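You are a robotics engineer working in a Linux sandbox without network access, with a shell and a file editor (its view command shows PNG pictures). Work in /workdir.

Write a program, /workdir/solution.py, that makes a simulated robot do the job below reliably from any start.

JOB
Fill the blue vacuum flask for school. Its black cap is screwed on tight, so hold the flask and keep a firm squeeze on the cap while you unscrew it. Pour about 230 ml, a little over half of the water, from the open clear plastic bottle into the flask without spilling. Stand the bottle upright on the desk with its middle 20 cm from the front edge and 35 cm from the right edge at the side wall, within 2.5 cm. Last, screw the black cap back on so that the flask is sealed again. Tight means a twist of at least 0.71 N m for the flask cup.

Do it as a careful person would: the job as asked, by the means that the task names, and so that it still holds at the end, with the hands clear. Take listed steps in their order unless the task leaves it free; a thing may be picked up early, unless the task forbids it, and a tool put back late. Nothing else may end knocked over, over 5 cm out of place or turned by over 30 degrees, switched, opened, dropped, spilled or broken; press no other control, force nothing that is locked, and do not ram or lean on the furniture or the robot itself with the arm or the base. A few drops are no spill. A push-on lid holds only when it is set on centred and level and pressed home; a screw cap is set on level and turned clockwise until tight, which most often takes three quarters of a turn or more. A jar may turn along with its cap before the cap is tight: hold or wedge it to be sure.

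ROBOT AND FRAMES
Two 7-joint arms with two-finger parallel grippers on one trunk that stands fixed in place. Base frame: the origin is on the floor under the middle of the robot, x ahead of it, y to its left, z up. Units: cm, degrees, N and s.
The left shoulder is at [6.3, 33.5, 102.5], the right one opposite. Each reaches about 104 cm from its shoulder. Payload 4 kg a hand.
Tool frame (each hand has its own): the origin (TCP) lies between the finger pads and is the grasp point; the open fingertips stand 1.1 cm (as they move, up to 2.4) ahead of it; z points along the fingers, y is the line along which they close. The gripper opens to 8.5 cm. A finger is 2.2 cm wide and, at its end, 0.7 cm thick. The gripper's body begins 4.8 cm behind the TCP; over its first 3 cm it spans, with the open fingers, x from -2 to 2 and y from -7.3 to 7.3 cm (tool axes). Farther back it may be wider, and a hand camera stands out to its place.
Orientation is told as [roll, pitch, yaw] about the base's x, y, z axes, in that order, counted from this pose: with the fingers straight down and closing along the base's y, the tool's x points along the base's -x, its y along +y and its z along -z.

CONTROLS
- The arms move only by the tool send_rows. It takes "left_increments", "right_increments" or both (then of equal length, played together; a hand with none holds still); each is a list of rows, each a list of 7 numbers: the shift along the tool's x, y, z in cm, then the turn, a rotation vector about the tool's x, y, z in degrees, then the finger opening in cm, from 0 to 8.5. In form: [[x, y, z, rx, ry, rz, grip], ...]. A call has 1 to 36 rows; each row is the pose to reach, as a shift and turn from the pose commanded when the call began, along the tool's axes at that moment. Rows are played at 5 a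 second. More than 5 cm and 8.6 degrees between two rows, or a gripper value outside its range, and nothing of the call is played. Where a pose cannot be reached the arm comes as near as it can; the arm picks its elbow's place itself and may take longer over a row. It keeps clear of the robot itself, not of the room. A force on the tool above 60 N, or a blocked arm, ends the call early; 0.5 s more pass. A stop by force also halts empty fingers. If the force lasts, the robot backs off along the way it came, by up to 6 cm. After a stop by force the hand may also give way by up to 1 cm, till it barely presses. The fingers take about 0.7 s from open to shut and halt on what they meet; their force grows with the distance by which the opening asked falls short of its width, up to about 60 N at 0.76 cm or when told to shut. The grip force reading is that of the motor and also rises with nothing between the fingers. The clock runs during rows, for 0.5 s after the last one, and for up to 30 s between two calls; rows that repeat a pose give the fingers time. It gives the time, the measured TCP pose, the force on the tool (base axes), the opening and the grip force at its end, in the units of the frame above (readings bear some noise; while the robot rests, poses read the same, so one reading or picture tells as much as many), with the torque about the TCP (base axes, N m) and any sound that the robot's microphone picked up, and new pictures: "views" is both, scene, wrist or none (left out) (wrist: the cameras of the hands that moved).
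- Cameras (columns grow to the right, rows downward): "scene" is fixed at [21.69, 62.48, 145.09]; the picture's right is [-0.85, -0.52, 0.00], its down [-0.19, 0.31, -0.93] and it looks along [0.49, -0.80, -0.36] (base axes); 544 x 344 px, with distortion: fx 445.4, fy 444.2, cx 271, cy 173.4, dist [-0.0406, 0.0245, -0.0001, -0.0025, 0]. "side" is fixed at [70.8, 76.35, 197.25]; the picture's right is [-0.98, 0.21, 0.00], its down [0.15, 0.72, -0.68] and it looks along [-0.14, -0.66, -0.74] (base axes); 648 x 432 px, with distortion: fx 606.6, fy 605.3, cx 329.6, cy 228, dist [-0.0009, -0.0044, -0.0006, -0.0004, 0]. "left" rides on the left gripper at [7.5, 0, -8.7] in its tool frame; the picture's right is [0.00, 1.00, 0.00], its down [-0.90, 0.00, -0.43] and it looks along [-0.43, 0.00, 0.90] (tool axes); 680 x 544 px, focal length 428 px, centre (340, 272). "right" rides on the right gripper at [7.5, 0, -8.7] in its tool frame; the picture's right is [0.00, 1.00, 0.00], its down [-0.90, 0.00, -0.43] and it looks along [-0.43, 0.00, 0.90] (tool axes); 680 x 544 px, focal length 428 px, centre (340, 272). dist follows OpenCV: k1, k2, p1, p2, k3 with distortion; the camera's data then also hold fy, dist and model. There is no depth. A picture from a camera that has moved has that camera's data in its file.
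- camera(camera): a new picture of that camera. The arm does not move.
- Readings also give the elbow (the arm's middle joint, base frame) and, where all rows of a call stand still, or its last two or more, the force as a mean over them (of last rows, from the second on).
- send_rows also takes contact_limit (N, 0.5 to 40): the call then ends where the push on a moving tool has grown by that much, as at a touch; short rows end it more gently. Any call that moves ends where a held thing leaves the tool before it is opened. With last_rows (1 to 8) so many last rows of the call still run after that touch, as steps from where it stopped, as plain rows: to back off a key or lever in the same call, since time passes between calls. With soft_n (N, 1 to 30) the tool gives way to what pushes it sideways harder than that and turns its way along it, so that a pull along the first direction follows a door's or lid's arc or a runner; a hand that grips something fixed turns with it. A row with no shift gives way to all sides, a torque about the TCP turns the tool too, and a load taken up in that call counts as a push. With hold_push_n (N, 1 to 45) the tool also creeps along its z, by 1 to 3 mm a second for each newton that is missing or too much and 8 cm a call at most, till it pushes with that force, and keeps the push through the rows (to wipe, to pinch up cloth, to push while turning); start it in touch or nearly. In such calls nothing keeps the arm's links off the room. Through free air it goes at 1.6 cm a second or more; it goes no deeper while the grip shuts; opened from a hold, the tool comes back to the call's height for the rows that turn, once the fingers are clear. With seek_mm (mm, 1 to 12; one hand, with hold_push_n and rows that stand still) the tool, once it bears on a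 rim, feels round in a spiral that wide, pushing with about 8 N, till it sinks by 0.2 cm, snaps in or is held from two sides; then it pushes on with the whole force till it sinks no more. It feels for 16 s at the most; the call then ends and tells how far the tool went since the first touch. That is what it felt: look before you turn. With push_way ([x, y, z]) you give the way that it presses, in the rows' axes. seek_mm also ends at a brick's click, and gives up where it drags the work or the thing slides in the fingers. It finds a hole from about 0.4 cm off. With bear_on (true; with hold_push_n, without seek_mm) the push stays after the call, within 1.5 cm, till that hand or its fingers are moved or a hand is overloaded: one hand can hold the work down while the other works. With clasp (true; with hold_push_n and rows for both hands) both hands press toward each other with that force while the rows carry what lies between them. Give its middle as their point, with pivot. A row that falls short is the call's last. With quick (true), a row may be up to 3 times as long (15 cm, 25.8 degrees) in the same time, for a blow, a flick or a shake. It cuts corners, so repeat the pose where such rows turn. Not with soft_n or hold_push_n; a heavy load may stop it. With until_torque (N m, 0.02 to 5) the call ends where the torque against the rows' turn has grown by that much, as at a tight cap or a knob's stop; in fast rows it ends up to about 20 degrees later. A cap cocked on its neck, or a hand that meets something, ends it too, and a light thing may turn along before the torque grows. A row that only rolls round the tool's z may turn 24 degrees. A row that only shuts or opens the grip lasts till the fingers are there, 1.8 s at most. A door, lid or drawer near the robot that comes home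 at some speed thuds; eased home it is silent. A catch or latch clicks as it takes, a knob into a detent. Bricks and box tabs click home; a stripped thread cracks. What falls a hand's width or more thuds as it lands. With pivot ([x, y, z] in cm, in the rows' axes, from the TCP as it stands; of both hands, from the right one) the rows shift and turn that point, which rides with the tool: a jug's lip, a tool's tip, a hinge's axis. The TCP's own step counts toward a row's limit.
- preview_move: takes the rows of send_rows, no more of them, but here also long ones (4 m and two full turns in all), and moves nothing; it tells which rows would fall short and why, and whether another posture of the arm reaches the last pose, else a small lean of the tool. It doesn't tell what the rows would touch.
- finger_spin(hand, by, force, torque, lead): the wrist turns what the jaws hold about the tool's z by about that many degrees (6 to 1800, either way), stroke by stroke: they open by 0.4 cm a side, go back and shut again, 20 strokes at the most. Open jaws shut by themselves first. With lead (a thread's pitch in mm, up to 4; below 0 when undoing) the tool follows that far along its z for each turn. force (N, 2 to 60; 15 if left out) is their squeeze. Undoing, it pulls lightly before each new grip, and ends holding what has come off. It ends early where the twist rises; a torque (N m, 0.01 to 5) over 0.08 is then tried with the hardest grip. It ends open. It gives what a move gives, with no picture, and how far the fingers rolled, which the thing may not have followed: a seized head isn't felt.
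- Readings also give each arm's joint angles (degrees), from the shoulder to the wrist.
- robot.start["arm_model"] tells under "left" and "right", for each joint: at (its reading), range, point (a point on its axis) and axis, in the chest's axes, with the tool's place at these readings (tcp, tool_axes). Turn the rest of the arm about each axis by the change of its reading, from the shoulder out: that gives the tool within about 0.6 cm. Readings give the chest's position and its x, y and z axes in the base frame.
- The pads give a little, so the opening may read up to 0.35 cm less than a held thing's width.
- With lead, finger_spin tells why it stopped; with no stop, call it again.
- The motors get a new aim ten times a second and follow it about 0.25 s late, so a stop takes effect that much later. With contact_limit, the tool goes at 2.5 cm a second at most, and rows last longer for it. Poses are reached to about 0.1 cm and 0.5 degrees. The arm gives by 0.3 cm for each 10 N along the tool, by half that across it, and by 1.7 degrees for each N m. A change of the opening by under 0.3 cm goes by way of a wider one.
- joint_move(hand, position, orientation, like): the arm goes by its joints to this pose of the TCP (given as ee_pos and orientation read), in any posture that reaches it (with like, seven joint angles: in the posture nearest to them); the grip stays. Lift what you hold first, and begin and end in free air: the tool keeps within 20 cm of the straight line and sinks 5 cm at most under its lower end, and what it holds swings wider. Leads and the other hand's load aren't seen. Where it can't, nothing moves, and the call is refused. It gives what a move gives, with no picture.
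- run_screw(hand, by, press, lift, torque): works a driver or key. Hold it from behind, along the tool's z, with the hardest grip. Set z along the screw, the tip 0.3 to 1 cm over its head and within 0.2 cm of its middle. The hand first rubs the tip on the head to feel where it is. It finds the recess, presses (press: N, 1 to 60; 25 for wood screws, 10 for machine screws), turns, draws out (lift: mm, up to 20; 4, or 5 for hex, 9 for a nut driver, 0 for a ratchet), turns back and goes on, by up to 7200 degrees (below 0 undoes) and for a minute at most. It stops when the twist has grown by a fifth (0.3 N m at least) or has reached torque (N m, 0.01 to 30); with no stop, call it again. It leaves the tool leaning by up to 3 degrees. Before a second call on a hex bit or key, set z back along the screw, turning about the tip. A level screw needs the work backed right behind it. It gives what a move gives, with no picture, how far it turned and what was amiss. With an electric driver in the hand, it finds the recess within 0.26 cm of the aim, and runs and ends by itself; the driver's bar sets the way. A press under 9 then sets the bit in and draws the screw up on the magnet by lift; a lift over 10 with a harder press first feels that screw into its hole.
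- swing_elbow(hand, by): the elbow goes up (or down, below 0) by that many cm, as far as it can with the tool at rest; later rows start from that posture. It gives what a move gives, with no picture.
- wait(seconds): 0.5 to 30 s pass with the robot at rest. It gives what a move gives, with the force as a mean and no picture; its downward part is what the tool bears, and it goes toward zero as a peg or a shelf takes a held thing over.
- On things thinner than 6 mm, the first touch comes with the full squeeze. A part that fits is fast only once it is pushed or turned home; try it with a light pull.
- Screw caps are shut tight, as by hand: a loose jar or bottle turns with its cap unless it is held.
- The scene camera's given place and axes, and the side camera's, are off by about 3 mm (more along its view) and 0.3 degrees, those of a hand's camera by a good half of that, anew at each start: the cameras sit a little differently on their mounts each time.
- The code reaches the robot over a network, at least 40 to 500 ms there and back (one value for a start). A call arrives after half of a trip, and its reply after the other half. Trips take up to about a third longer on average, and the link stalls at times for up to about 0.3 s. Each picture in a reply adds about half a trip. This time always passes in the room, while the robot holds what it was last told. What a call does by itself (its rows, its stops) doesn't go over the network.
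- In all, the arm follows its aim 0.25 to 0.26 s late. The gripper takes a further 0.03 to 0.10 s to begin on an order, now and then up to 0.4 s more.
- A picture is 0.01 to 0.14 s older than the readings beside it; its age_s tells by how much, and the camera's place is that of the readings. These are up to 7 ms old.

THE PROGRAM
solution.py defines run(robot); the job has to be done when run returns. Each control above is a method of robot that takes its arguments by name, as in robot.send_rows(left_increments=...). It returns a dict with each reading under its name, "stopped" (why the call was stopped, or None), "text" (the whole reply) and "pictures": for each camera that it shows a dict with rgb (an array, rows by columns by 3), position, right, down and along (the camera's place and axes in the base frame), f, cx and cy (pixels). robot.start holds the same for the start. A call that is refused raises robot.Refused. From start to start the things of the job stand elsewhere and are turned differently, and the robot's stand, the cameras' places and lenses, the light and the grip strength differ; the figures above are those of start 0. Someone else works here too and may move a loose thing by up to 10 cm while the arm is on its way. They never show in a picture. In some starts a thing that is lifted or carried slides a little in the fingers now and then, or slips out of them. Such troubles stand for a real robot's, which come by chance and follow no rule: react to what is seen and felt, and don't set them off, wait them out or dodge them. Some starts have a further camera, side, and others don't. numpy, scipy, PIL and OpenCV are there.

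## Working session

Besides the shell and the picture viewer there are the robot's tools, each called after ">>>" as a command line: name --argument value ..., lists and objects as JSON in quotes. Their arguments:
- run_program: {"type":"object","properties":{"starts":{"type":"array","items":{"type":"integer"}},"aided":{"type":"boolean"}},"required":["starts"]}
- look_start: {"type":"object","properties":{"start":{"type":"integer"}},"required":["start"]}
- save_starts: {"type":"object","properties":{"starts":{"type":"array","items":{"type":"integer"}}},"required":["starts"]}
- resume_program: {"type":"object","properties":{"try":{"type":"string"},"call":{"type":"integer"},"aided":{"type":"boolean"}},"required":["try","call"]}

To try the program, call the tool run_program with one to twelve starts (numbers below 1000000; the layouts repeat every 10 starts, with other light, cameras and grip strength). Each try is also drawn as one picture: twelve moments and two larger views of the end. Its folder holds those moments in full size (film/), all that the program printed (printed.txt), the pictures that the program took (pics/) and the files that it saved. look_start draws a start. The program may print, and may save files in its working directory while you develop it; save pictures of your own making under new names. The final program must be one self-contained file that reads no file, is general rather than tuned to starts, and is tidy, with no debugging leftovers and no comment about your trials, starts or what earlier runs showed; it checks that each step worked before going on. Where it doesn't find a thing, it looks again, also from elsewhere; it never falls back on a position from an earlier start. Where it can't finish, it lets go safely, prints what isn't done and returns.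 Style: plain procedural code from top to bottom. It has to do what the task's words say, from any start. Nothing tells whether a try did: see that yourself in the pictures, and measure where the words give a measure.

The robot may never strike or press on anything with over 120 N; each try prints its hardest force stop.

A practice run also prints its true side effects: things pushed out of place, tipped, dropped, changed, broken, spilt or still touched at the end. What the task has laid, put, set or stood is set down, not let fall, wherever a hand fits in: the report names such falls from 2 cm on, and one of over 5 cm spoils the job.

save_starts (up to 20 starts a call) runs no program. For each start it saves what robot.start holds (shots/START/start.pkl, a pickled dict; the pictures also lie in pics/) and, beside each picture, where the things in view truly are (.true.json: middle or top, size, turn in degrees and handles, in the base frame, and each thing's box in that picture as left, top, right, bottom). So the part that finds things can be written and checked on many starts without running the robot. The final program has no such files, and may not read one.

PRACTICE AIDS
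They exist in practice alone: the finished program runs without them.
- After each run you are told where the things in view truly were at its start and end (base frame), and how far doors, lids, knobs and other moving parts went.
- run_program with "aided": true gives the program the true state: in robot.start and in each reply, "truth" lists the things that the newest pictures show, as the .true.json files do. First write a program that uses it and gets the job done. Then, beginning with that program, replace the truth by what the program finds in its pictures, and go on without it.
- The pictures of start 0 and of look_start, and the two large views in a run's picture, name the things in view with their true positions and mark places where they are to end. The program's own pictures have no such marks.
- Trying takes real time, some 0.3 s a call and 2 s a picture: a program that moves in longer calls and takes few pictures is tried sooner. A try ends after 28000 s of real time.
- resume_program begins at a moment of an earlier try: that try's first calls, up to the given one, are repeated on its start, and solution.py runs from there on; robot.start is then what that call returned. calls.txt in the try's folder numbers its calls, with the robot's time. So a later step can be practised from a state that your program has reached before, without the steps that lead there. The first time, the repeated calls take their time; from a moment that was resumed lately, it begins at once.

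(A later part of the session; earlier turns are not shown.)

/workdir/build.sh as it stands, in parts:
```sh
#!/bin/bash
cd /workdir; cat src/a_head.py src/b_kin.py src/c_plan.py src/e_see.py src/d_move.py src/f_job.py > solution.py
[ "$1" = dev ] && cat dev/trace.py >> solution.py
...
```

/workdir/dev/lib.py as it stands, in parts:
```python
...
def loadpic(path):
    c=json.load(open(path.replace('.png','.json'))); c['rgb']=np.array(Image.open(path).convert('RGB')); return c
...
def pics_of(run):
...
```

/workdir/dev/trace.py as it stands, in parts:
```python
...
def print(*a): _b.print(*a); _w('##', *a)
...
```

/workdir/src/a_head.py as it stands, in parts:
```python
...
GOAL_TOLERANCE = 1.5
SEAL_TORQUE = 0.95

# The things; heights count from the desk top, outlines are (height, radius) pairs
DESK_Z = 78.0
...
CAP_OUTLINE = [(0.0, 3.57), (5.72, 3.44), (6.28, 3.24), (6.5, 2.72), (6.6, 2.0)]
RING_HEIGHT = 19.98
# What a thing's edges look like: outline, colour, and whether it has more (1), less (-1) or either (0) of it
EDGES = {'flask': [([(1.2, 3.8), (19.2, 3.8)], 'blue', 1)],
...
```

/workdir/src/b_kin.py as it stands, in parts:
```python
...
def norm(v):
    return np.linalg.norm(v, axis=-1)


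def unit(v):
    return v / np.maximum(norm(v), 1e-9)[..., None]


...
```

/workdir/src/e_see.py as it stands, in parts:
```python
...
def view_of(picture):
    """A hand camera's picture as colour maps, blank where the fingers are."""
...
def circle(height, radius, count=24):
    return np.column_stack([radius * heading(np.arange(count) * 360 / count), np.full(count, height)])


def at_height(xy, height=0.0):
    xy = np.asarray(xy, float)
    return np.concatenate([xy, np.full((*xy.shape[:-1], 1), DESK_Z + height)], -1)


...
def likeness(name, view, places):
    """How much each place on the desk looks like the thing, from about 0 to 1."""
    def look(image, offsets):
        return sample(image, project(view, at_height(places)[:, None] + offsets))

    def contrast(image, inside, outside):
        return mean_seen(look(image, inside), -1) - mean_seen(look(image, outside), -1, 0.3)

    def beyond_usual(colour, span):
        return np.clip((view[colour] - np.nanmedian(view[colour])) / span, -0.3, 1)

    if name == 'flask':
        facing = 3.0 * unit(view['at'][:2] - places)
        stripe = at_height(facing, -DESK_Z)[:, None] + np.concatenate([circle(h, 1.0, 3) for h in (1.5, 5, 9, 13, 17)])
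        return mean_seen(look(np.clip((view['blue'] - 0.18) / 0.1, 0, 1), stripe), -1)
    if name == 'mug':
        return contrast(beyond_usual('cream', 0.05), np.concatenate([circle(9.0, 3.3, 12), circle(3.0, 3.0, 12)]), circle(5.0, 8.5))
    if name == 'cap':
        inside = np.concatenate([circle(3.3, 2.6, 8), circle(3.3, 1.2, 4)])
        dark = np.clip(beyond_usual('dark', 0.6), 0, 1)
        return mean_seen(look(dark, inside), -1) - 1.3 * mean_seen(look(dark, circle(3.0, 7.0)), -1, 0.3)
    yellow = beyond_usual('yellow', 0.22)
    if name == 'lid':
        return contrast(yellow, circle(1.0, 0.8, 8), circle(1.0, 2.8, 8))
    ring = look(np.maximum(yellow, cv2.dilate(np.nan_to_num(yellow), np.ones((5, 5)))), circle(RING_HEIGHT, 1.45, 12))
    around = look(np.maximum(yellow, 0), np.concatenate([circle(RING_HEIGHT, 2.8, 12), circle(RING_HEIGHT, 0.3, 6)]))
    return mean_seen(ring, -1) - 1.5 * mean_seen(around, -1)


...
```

```bash
cd /workdir && sed -n 22,62p runs/016_start41/trace.txt | sed 's/\["[a-z]* joints allow[^]]*\]"//' | cut -c1-210; echo ...; sed -n 141,192p runs/016_start41/trace.txt | sed 's/\["[a-z]* joints allow[^]]*\]"//' | cut -c1-230
```

```text
   PLAN unscrew the cap 17s cost=21.0 hold_yaw=-22.2 hold_pitch=12.8 hold_height=8.2 hold_look=37.3 cap_yaw=-3.2 cap_pitch=68.4 stroke=65.1 spot_yaw=-36.7 spot_bearing=68.4 spot_distance=18.3 spot=[66.8 13.1] h
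[19] 96s approach<hold_flask<open_flask R t=53.5 p=[51.05, -0.24, 118.04] F=[0.1, 0.4, 0.3] T=[0.0, 0.0, -0.03] g=8.51/0 q=[  35.   30.  -47.   74.   73.   96. -101.] like=[  33.   31.  -51.   74.   75.   98. -
[20] 99s recheck<approach<hold_flask R PIC flask[60.0, -3.9, 90.6]y-22t0 bottle[54.6, -23.1, 88.6]y-8t0 cup[60.0, -3.9, 101.2]y-22t0
   fit flask [60.06, -3.9, 78.0] -> [60.08, -3.96, 78.0] [0.71]
[21] 103s move<approach<hold_flask R t=56.1 p=[51.09, -0.27, 88.37] F=[-0.4, 0.0, -0.3] T=[-0.01, -0.04, 0.0] g=8.51/0 q=[  52.   63.  -27.   99.   97.  100. -158.] ]
[22] 105s recheck<approach<hold_flask R PIC flask[60.0, -3.9, 90.6]y-22t0 bottle[54.6, -23.1, 88.6]y-8t0 cup[60.0, -3.9, 101.2]y-22t0
   fit flask [60.08, -3.96, 78.0] -> [60.16, -3.97, 78.0] [0.72, 0.8]
[23] 107s move<approach<hold_flask R t=57.3 p=[51.17, -0.32, 88.4] F=[0.1, 0.4, 0.3] T=[0.01, 0.01, -0.01] g=8.51/0 ]
[24] 109s move<approach<hold_flask R t=59.3 p=[60.21, -4.01, 86.18] F=[0.7, -0.3, 0.0] T=[0.01, -0.03, 0.0] g=8.51/0 ]
[25] 112s set_fingers<grip<hold_flask R t=60.7 p=[60.18, -3.99, 86.21] F=[-0.03, 0.07, 0.22] T=[0.06, -0.04, -0.02] g=7.29/46 ]
[26] 121s open_flask<run<run L t=64.4 p=[56.48, -3.77, 117.94] F=[0.0, 0.1, -0.9] T=[-0.04, 0.02, -0.01] g=8.5/0 q=[ 51.  34.  23.  41.  -2.  89. -31.] like=[ 52.  34.  24.  41.  -2.  89. -31.]
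[27] 123s move<open_flask<run L t=65.5 p=[56.44, -3.73, 111.3] F=[-0.4, 0.1, -0.1] T=[-0.01, 0.03, -0.03] g=8.5/0 ]
[28] 127s move<open_flask<run L t=67.5 p=[60.25, -4.03, 101.91] F=[0.5, -0.7, 0.5] T=[0.01, -0.01, -0.04] g=8.5/0 ]
[29] 135s regrip<open_flask<run L t=71.7 p=[60.13, -4.02, 102.06] F=[-0.93, -0.38, 1.42] T=[-0.12, -0.05, -0.06] g=7.27/47 q=[ 25.  38.  -6.  62. -11.  64.  43.] ]
[30] 147s open_flask<run<run L t=75.7 p=[60.12, -3.95, 102.11] F=[-1.2, 0.5, 2.1] T=[0.11, -0.02, 0.0] g=7.27/46 q=[ 52.  38.  24.  64.  -3.  63. -31.] ]
[31] 156s regrip<open_flask<run L t=79.9 p=[60.14, -4.0, 102.01] F=[-0.95, -0.15, 0.2] T=[-0.04, 0.32, 0.06] g=7.36/46 q=[ 25.  38.  -5.  62. -12.  64.  43.] ]
[32] 164s open_flask<run<run L t=82.5 p=[60.15, -4.0, 102.09] F=[-0.2, 0.6, 0.0] T=[0.16, -0.14, 0.0] g=7.36/46 q=[ 51.  38.  22.  63.  -2.  63. -32.] ]
[33] 173s regrip<open_flask<run L t=86.8 p=[60.12, -3.96, 102.1] F=[-0.74, -0.55, 1.19] T=[0.02, 0.23, 0.04] g=7.25/46 q=[ 25.  38.  -5.  62. -12.  64.  43.] ]
[34] 180s open_flask<run<run L t=89.4 p=[60.17, -3.97, 102.16] F=[-2.5, 1.5, 2.8] T=[-0.09, -0.01, -0.08] g=7.25/46 q=[ 51.  38.  22.  63.  -2.  63. -32.] ]
[35] 189s regrip<open_flask<run L t=93.6 p=[60.09, -4.0, 102.05] F=[-0.38, -0.12, 0.38] T=[0.03, -0.3, 0.01] g=7.36/46 q=[ 25.  37.  -5.  62. -12.  64.  43.] ]
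[36] 197s open_flask<run<run L t=96.2 p=[60.15, -3.99, 102.14] F=[0.2, -0.1, -0.6] T=[0.1, -0.08, 0.03] g=7.36/47 q=[ 51.  38.  22.  63.  -2.  63. -32.] ]
[37] 201s feel<open_flask<run L t=97.6 p=[60.18, -3.96, 102.41] F=[0.34, 0.24, -7.74] T=[-0.13, 0.0, -0.08] g=7.36/46 ]
[38] 203s open_flask<run<run L t=98.4 p=[60.15, -3.93, 102.18] F=[0.3, 1.6, -3.0] T=[0.09, -0.26, -0.06] g=7.36/46 ]
[39] 212s regrip<open_flask<run L t=102.7 p=[60.11, -3.92, 102.18] F=[-0.95, 0.43, 0.36] T=[-0.11, 0.28, -0.11] g=7.23/46 q=[ 26.  38.  -5.  62. -12.  65.  43.] ]
[40] 221s open_flask<run<run L t=105.3 p=[60.08, -3.97, 102.23] F=[-1.1, 0.0, -0.9] T=[0.13, -0.09, -0.05] g=7.23/46 q=[ 51.  37.  22.  63.  -2.  63. -32.] ]
[41] 224s feel<open_flask<run L t=106.7 p=[60.19, -4.0, 102.46] F=[-0.43, 0.51, -7.83] T=[0.15, 0.45, 0.08] g=7.23/46 ]
[42] 226s open_flask<run<run L t=107.5 p=[60.17, -3.99, 102.22] F=[-2.4, 1.2, -4.9] T=[0.04, -0.02, -0.03] g=7.23/46 ]
[43] 236s regrip<open_flask<run L t=111.9 p=[60.12, -4.0, 102.19] F=[-0.47, -0.11, 0.35] T=[0.15, -0.22, 0.05] g=7.35/46 q=[ 25.  38.  -6.  62. -10.  64.  42.] ]
[44] 244s open_flask<run<run L t=114.5 p=[60.14, -3.94, 102.27] F=[-0.7, 1.3, -0.9] T=[-0.01, -0.03, 0.0] g=7.35/46 q=[ 50.  37.  20.  64.  -1.  62. -32.] ]
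[45] 247s feel<open_flask<run L t=115.9 p=[60.14, -3.96, 102.83] F=[-0.25, 0.14, -0.56] T=[-0.04, 0.0, -0.01] g=7.35/46 ]
[46] 250s feel<open_flask<run L t=117.5 p=[60.13, -3.95, 103.75] F=[0.36, 0.23, -0.69] T=[-0.01, -0.04, -0.02] g=7.35/45 ]
## The cap is off after 390 degrees.
[47] 254s move<open_flask<run L t=119.4 p=[60.18, -3.89, 109.86] F=[0.4, -0.6, -0.3] T=[-0.02, 0.02, -0.04] g=7.35/46 ]
[48] 265s move<set_down<put_cap_down L t=123.8 p=[66.77, 13.13, 84.99] F=[-0.5, -0.3, -0.8] T=[-0.03, -0.01, -0.01] g=7.35/46 q=[ 16.  43.   3.  86. -19.  33.  37.] ]
[49] 270s lower<set_down<put_cap_down L t=126.1 p=[66.84, 13.18, 81.97] F=[0.3, 1.1, 1.1] T=[0.06, -0.05, 0.02] g=7.35/46 q=[ 15.  46.   2.  87. -20.  29.  38.] , "stopped in row 8 (left hand): the force on the
[50] 272s set_fingers<set_down<put_cap_down L t=127.1 p=[66.79, 13.2, 81.93] F=[-0.1, 0.5, 0.0] T=[-0.01, 0.02, 0.04] g=8.52/0 ]
[51] 276s move<withdraw<open_flask L t=128.9 p=[63.77, 15.31, 91.29] F=[0.3, 0.4, -0.1] T=[0.02, -0.02, 0.02] g=8.52/0 ]
[52] 280s move<withdraw<open_flask L t=131.1 p=[63.81, 15.25, 117.93] F=[0.0, 0.2, -0.1] T=[-0.02, 0.04, 0.0] g=8.52/0 ]
[53] 286s rest<withdraw<open_flask L t=134.4 p=[39.97, 30.05, 124.96] F=[-0.3, -0.3, -0.5] T=[-0.01, 0.01, 0.02] g=8.52/0 q=[  4. -28.   1. 107.  -2.  53.   4.] like=[  3. -28.   0. 107.  -3.  53.   4.]
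[54] 288s set_fingers<withdraw<open_flask R t=135.4 p=[60.2, -3.97, 86.21] F=[-0.9, -0.1, 0.8] T=[0.0, 0.04, 0.02] g=8.52/0 ]
[55] 291s move<withdraw<open_flask R t=137.2 p=[51.16, -0.32, 88.41] F=[0.1, 0.0, 0.5] T=[-0.02, 0.04, 0.03] g=8.52/0 ]
...
   PLAN screw the cap on 3s cost=15.2 hold_yaw=-21.2 hold_pitch=8.7 hold_height=8.3 hold_look=31.1 cap_yaw=-13.6 cap_pitch=75.4 stroke=97.2 spot_yaw=-41.5 spot_bearing=195.8 spot_distance=27.4 spot=[66.9 13.1] hand=left
[113] 1090s approach<hold_flask<seal_flask R t=280.5 p=[50.84, -0.33, 117.97] F=[0.7, -0.7, -0.1] T=[0.03, -0.04, -0.01] g=8.53/0 q=[  41.   27.  -38.   80.   74.   92. -105.] like=[  39.   28.  -42.   80.   76.   94. -105.]
[114] 1092s recheck<approach<hold_flask R PIC flask[60.0, -3.9, 90.6]y-22t0 bottle[67.2, -19.9, 88.6]y27t0 cup[66.8, 13.3, 81.3]y-24t0
   fit flask [60.1, -3.92, 78.0] -> [60.08, -3.95, 78.0] [0.72]
[115] 1097s move<approach<hold_flask R t=283.3 p=[50.88, -0.36, 87.92] F=[-0.2, -0.6, 1.4] T=[0.03, 0.07, 0.01] g=8.53/0 q=[  55.   65.  -22.  100.   97.  100. -161.] ]
[116] 1099s recheck<approach<hold_flask R PIC flask[60.0, -3.9, 90.6]y-22t0 bottle[67.2, -19.9, 88.6]y27t0 cup[66.8, 13.3, 81.3]y-24t0
   fit flask [60.08, -3.95, 78.0] -> [60.15, -3.93, 78.0] [0.74, 0.81]
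[117] 1101s move<approach<hold_flask R t=284.3 p=[50.88, -0.35, 87.93] F=[0.0, 0.2, -0.2] T=[0.04, -0.01, 0.0] g=8.53/0 ]
[118] 1105s move<approach<hold_flask R t=286.4 p=[60.09, -4.02, 86.33] F=[-0.1, -0.5, 0.5] T=[0.02, -0.03, 0.0] g=8.53/0 ]
[119] 1108s set_fingers<grip<hold_flask R t=287.8 p=[60.1, -3.95, 86.42] F=[0.1, -0.2, 0.04] T=[0.05, -0.04, 0.08] g=7.29/46 ]
[120] 1121s seal_flask<run<run L t=292.3 p=[57.68, -3.42, 118.03] F=[0.5, 0.3, 0.6] T=[-0.02, -0.03, 0.0] g=8.52/0 q=[ 37.  41.  -3.  23.   8. 102. -23.] like=[ 37.  42.  -6.  22.  11. 103. -23.]
[121] 1124s move<seal_flask<run L t=293.6 p=[60.14, -3.87, 109.86] F=[0.3, 0.2, -0.6] T=[0.0, 0.04, 0.0] g=8.52/0 ]
[122] 1127s seal_flask<run<run L PIC flask[60.0, -3.9, 90.6]y-22t0 bottle[67.2, -19.9, 88.6]y27t0 cup[66.8, 13.3, 81.3]y-24t0
   fit neck [60.14, -3.96, 78.0] -> [60.1, -3.99, 78.0] [0.96]
[123] 1136s move<seal_flask<run L t=296.9 p=[65.1, 14.77, 91.6] F=[0.4, -0.1, 0.1] T=[-0.03, 0.0, -0.01] g=8.52/0 q=[  5.  40. -15.  76.   4.  52.  23.] ]
[124] 1139s recheck<seal_flask<run L PIC flask[60.0, -3.9, 90.7]y-22t0 bottle[67.2, -19.9, 88.6]y27t0 cup[66.8, 13.3, 81.3]y-24t0
   fit cap [66.94, 13.09, 78.0] -> [66.75, 13.02, 78.0] [1.0]
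[125] 1145s move<seal_flask<run L t=299.3 p=[66.76, 12.92, 81.99] F=[-0.2, -1.0, 0.2] T=[0.0, 0.0, 0.0] g=8.52/0 ]
[126] 1148s set_fingers<grip<seal_flask L t=300.5 p=[66.73, 12.94, 82.02] F=[0.02, 0.09, 0.15] T=[-0.01, -0.03, -0.03] g=7.31/46 ]
[127] 1162s move<seal_flask<run L t=305.1 p=[60.3, -3.88, 109.85] F=[1.0, 0.7, -1.0] T=[-0.05, 0.05, 0.01] g=7.31/46 q=[ 35.  41.  -4.  39.   9.  87. -24.] ]
[128] 1164s seal_flask<run<run L PIC flask[60.0, -3.9, 90.6]y-22t0 bottle[67.2, -19.9, 88.6]y27t0 cup[60.1, -3.9, 109.1]y4t0
   fit cap [60.3, -3.88, 105.85] -> [60.39, -4.05, 106.31] [0.96]
   fit cap [60.3, -3.88, 105.85] -> [60.36, -3.99, 105.85] [0.61]
[129] 1167s move<seat_cap<seal_flask L t=306.3 p=[60.08, -3.86, 107.97] F=[0.3, 0.0, 0.1] T=[-0.03, 0.01, -0.01] g=7.31/46 ]
[130] 1173s feel<seat_cap<seal_flask L t=308.4 p=[60.01, -3.96, 106.48] F=[-0.08, 0.42, -0.31] T=[0.03, 0.05, 0.0] g=7.31/46 ]
[131] 1180s lower<seat_cap<seal_flask L t=311.2 p=[60.08, -3.92, 102.32] F=[0.4, -0.5, -1.3] T=[0.1, -0.29, 0.05] g=7.31/46 q=[ 35.  40.  -5.  55.   9.  72. -26.] , "stopped in row 11 (left hand): the force on the tool changed by 
[132] 1197s screw_tight<seal_flask<run L t=317.1 p=[59.92, -3.99, 102.22] F=[-0.1, -1.0, 4.3] T=[0.06, 0.04, 0.03] g=7.31/46 q=[ 20.  54. -31.  32.  11.  94.  73.] ]
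[133] 1213s regrip<screw_tight<seal_flask L t=322.9 p=[60.03, -3.88, 102.41] F=[-0.16, 0.11, 1.2] T=[0.09, -0.16, 0.05] g=7.24/46 q=[ 35.  40.  -4.  55.   9.  72. -26.] ]
[134] 1230s screw_tight<seal_flask<run L t=328.8 p=[59.98, -3.89, 102.3] F=[0.5, -0.9, 3.9] T=[0.13, 0.04, 0.06] g=7.24/47 q=[ 20.  54. -30.  32.  10.  94.  73.] ]
[135] 1244s regrip<screw_tight<seal_flask L t=334.7 p=[60.01, -3.88, 102.36] F=[0.04, -0.06, 0.33] T=[0.09, 0.03, 0.05] g=7.28/46 q=[ 36.  40.  -3.  55.   8.  72. -26.] ]
[136] 1260s screw_tight<seal_flask<run L t=340.6 p=[59.97, -3.88, 102.28] F=[-0.8, -0.3, 3.8] T=[-0.12, -0.05, 0.03] g=7.28/46 q=[ 20.  53. -30.  32.   9.  93.  74.] ]
[137] 1270s regrip<screw_tight<seal_flask L t=345.7 p=[60.01, -3.9, 102.39] F=[-0.27, 0.27, 1.22] T=[-0.13, -0.11, -0.09] g=7.37/47 q=[ 36.  40.  -2.  55.   8.  72. -26.] ]
[138] 1281s screw_tight<seal_flask<run L t=349.3 p=[59.97, -3.92, 102.34] F=[0.1, 0.7, 1.7] T=[-0.06, -0.2, -0.5] g=7.37/46 q=[ 23.  42. -18.  53.   6.  73.  25.] , 'stopped in row 15 (left hand): the torque grew by the amount ask
[139] 1283s screw_tight<seal_flask<run L t=350.3 p=[59.97, -3.92, 102.34] F=[1.6, -0.7, 0.2] T=[0.01, -0.11, -0.37] g=7.37/46 ]
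[140] 1286s screw_tight<seal_flask<run L t=351.3 p=[59.98, -3.92, 102.34] F=[0.0, 0.4, 0.9] T=[0.03, 0.13, 0.41] g=7.37/46 ]
[141] 1288s screw_tight<seal_flask<run L t=352.4 p=[59.99, -3.93, 102.34] F=[-0.9, -1.2, 0.2] T=[0.08, 0.13, 0.63] g=7.37/46 ]
[142] 1291s screw_tight<seal_flask<run L t=353.4 p=[59.99, -3.93, 102.34] F=[-0.4, -0.2, -0.1] T=[0.04, 0.15, 0.69] g=7.37/46 ]
[143] 1294s screw_tight<seal_flask<run L t=354.4 p=[60.0, -3.94, 102.34] F=[-3.2, 0.0, 0.7] T=[-0.06, -0.14, 0.63] g=7.37/46 ]
[144] 1296s screw_tight<seal_flask<run L t=355.4 p=[60.01, -3.94, 102.34] F=[-1.7, -1.5, -1.3] T=[0.03, -0.08, 0.87] g=7.37/46 ]
[145] 1298s screw_tight<seal_flask<run L t=356.4 p=[60.02, -3.91, 102.33] F=[-0.6, -1.1, 0.0] T=[0.05, 0.01, 0.93] g=7.37/46 ]
[146] 1301s screw_tight<seal_flask<run L t=357.4 p=[60.03, -3.92, 102.33] F=[-2.3, -0.9, 0.3] T=[0.06, 0.19, 1.05] g=7.37/46 ]
## The cap is tight after 352 degrees, with 1.05 N m.
[147] 1303s set_fingers<withdraw<seal_flask L t=358.6 p=[59.98, -3.91, 102.35] F=[-0.51, -0.41, 0.03] T=[0.0, 0.02, 0.02] g=8.52/0 ]
[148] 1308s move<withdraw<seal_flask L t=361.2 p=[60.07, -3.9, 102.28] F=[0.5, -0.3, -0.1] T=[-0.02, -0.07, 0.01] g=8.52/0 q=[ 36.  40.  -2.  55.   8.  72. -26.] ]
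[149] 1312s move<withdraw<seal_flask L t=362.8 p=[57.62, -3.3, 117.98] F=[0.6, -0.5, -0.2] T=[0.02, 0.03, -0.01] g=8.52/0 ]
[150] 1321s rest<withdraw<seal_flask L t=367.3 p=[39.99, 29.96, 125.01] F=[0.0, 0.0, 0.1] T=[0.03, 0.04, 0.06] g=8.52/0 q=[  3. -28.   0. 107.  -3.  54.   4.] like=[  3. -28.   0. 107.  -3.  53.   4.]
[151] 1323s set_fingers<withdraw<seal_flask R t=368.4 p=[60.13, -3.96, 86.43] F=[0.6, -0.4, -0.5] T=[-0.02, -0.02, 0.02] g=8.52/0 ]
[152] 1325s move<withdraw<seal_flask R t=370.0 p=[50.94, -0.24, 87.95] F=[-0.2, 0.2, -0.4] T=[-0.02, -0.03, 0.04] g=8.52/0 ]
[153] 1328s move<withdraw<seal_flask R t=372.4 p=[50.96, -0.26, 118.04] F=[-0.1, 0.0, -1.1] T=[0.04, 0.07, 0.01] g=8.52/0 q=[  42.   28.  -36.   79.   74.   93. -104.] ]
[154] 1338s rest<withdraw<seal_flask R t=378.6 p=[40.04, -29.94, 125.0] F=[-0.7, -0.2, 0.6] T=[-0.04, -0.06, -0.03] g=8.52/0 q=[  4. -28.   0. 107.  -2.  53.   3.] like=[  3. -28.   0. 107.  -3.  53.   4.]
[155] 1339s move<survey<survey L t=379.4 p=[40.01, 30.01, 125.0] F=[0.12, 0.1, 0.09] T=[0.02, 0.01, -0.02] g=8.52/0 ]
[156] 1341s survey<survey<run L PIC flask[60.0, -3.9, 90.6]y-22t0 bottle[67.2, -19.9, 88.6]y27t0 cup[60.0, -3.9, 101.2]y13t0
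```

```bash
cd /workdir && cp -r src dev/src_016 && python3 - <<'EOF'
import re
def sub(path, old, new, count=1):
    s=open(path).read(); assert s.count(old)>=1,(path,old); open(path,'w').write(s.replace(old,new,count))
sub('src/a_head.py',"RING_HEIGHT = 19.98\n","RING_HEIGHT, RING_RADIUS = 19.98, 1.56\nSQUEEZED_SHARE = 0.92  # of its width, that the bottle keeps between the fingers\n")
sub('src/a_head.py',"SEAL_TORQUE = 0.95\n","SEAL_TORQUE, LEAST_SEAL_TORQUE, LEAST_SEAL_TURN = 0.95, 0.8, 200\nMOST_SETBACKS = 10\n")
sub('src/e_see.py',"""    if name == 'flask':
        facing = 3.0 * unit(view['at'][:2] - places)
        stripe = at_height(facing, -DESK_Z)[:, None] + np.concatenate([circle(h, 1.0, 3) for h in (1.5, 5, 9, 13, 17)])
""","""    if name in ('flask', 'neck'):
        radius, heights = (3.0, (1.5, 5, 9, 13, 17)) if name == 'flask' else (2.5, (21.5, 22.5, 23.5))
        facing = radius * unit(view['at'][:2] - places)
        stripe = at_height(facing, -DESK_Z)[:, None] + np.concatenate([circle(h, radius / 3, 3) for h in heights])
""")
open('src/e_see.py','a').write('''def find_ring(view, expected, radius=RING_RADIUS):
    """The middle of the bottle's ring from its place and width in a close view; None if it is not near the expected point."""
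    yellow = np.nan_to_num(view['yellow'] - np.nanmedian(view['yellow'])) > 0.22
    _, labels, boxes, _ = cv2.connectedComponentsWithStats(yellow.astype(np.uint8))
    rings = []
    for label in 1 + np.flatnonzero(boxes[1:, cv2.CC_STAT_WIDTH] > 40):
        rows, columns = np.nonzero(labels == label)
        width = np.ptp(columns) + 1
        ends = np.array([[columns.min() - 0.5, rows[columns < columns.min() + 0.03 * width].mean()],
                         [columns.max() + 0.5, rows[columns > columns.max() - 0.03 * width].mean()]])
        rays = unit(np.column_stack([(ends - view['centre']) / view['f'], np.ones(2)]) @ view['axes'])
        if 0.09 < len(rows) / width ** 2 < 0.3:
            rings.append(view['at'] + unit(rays.sum(0)) * 2 * radius / norm(rays[0] - rays[1]))
    return min((ring for ring in rings if norm(ring - expected) < 2.8), key=lambda ring: norm(ring - expected), default=None)


''')
EOF
cat > dev/t_ring2.py <<'EOF'
exec(open('/workdir/dev/lib.py').read())
for run in sorted(glob.glob(sys.argv[1]+'*')):
    sv=[]
    for who,f,tr in pics_of(run):
        v=view_of(loadpic(f))
        if who.startswith('survey'):
            if 'flask' in tr: fl=tr['flask'][0][:2]
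            sv.append(v)
            if len(sv)==5:
                print(f[5:],'neck',np.array([likeness('neck',x,fl[None])[0] for x in sv])); sv=[]
        elif 'bottle' in who and 'bottle' in tr and tr['bottle'][2]<3:
            t=tr['bottle'][0]+[0,0,19.98-10.65]
            if norm(t-v['at'])<25:
                r=find_ring(v,t,RING_RADIUS*(SQUEEZED_SHARE if who.startswith('mouth') else 1)); print('   ',who[:8],round(norm(t-v['at']),1),None if r is None else r-t)
EOF
python3 dev/t_ring2.py runs/016
```

```text
016_start40/pics/020_right.png neck [0.   0.   0.59 0.   0.  ]
016_start40/pics/089_right.png neck [1. 1. 1. 1. 1.]
    recheck< 17.4 [-0.04 -0.31 -0.08]
    recheck< 7.3 [ 0.06 -0.09 -0.13]
    mouth_in 7.4 [ 0.17 -0.22 -0.15]
016_start40/pics/136_right.png neck [ 1.  1. nan  1.  1.]
016_start40/pics/204_right.png neck [0.   0.   0.56 0.   0.  ]
016_start41/pics/020_right.png neck [ 0.  0. nan  0.  0.]
016_start41/pics/086_right.png neck [ 1.  1. nan  1.  1.]
    recheck< 16.9 [ 0.02 -0.02 -0.04]
    recheck< 6.8 [ 0.   -0.03 -0.07]
    mouth_in 6.9 [-0.11  0.02 -0.11]
016_start41/pics/135_right.png neck [ 1.  1. nan  1.  1.]
016_start41/pics/195_right.png neck [ 0.  0. nan  0.  0.]
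016_start43/pics/020_right.png neck [0.05 0.   0.66  nan 0.  ]
016_start43/pics/082_right.png neck [ 1.  1.  1. nan  1.]
    recheck< 18.6 [ 0.52 -0.23 -0.2 ]
016_start43/pics/104_right.png neck [ 1.  1.  1. nan  1.]
    recheck< 17.7 [ 0.43 -0.14 -0.28]
    recheck< 7.7 [ 0.13  0.09 -0.18]
    mouth_in 7.8 [ 0.11  0.09 -0.16]
016_start43/pics/152_right.png neck [ 1.  1.  1. nan  1.]
016_start43/pics/217_right.png neck [0.07 0.   0.67  nan 0.  ]
016_start46/pics/020_right.png neck [ 0.  0.  0. nan  0.]
016_start46/pics/084_right.png neck [1.   0.98 1.    nan 1.  ]
    recheck< 17.1 [ 0.01 -0.05 -0.15]
    recheck< 7.0 [-0.06 -0.03 -0.1 ]
    mouth_in 7.1 [-0.14 -0.09 -0.11]
```

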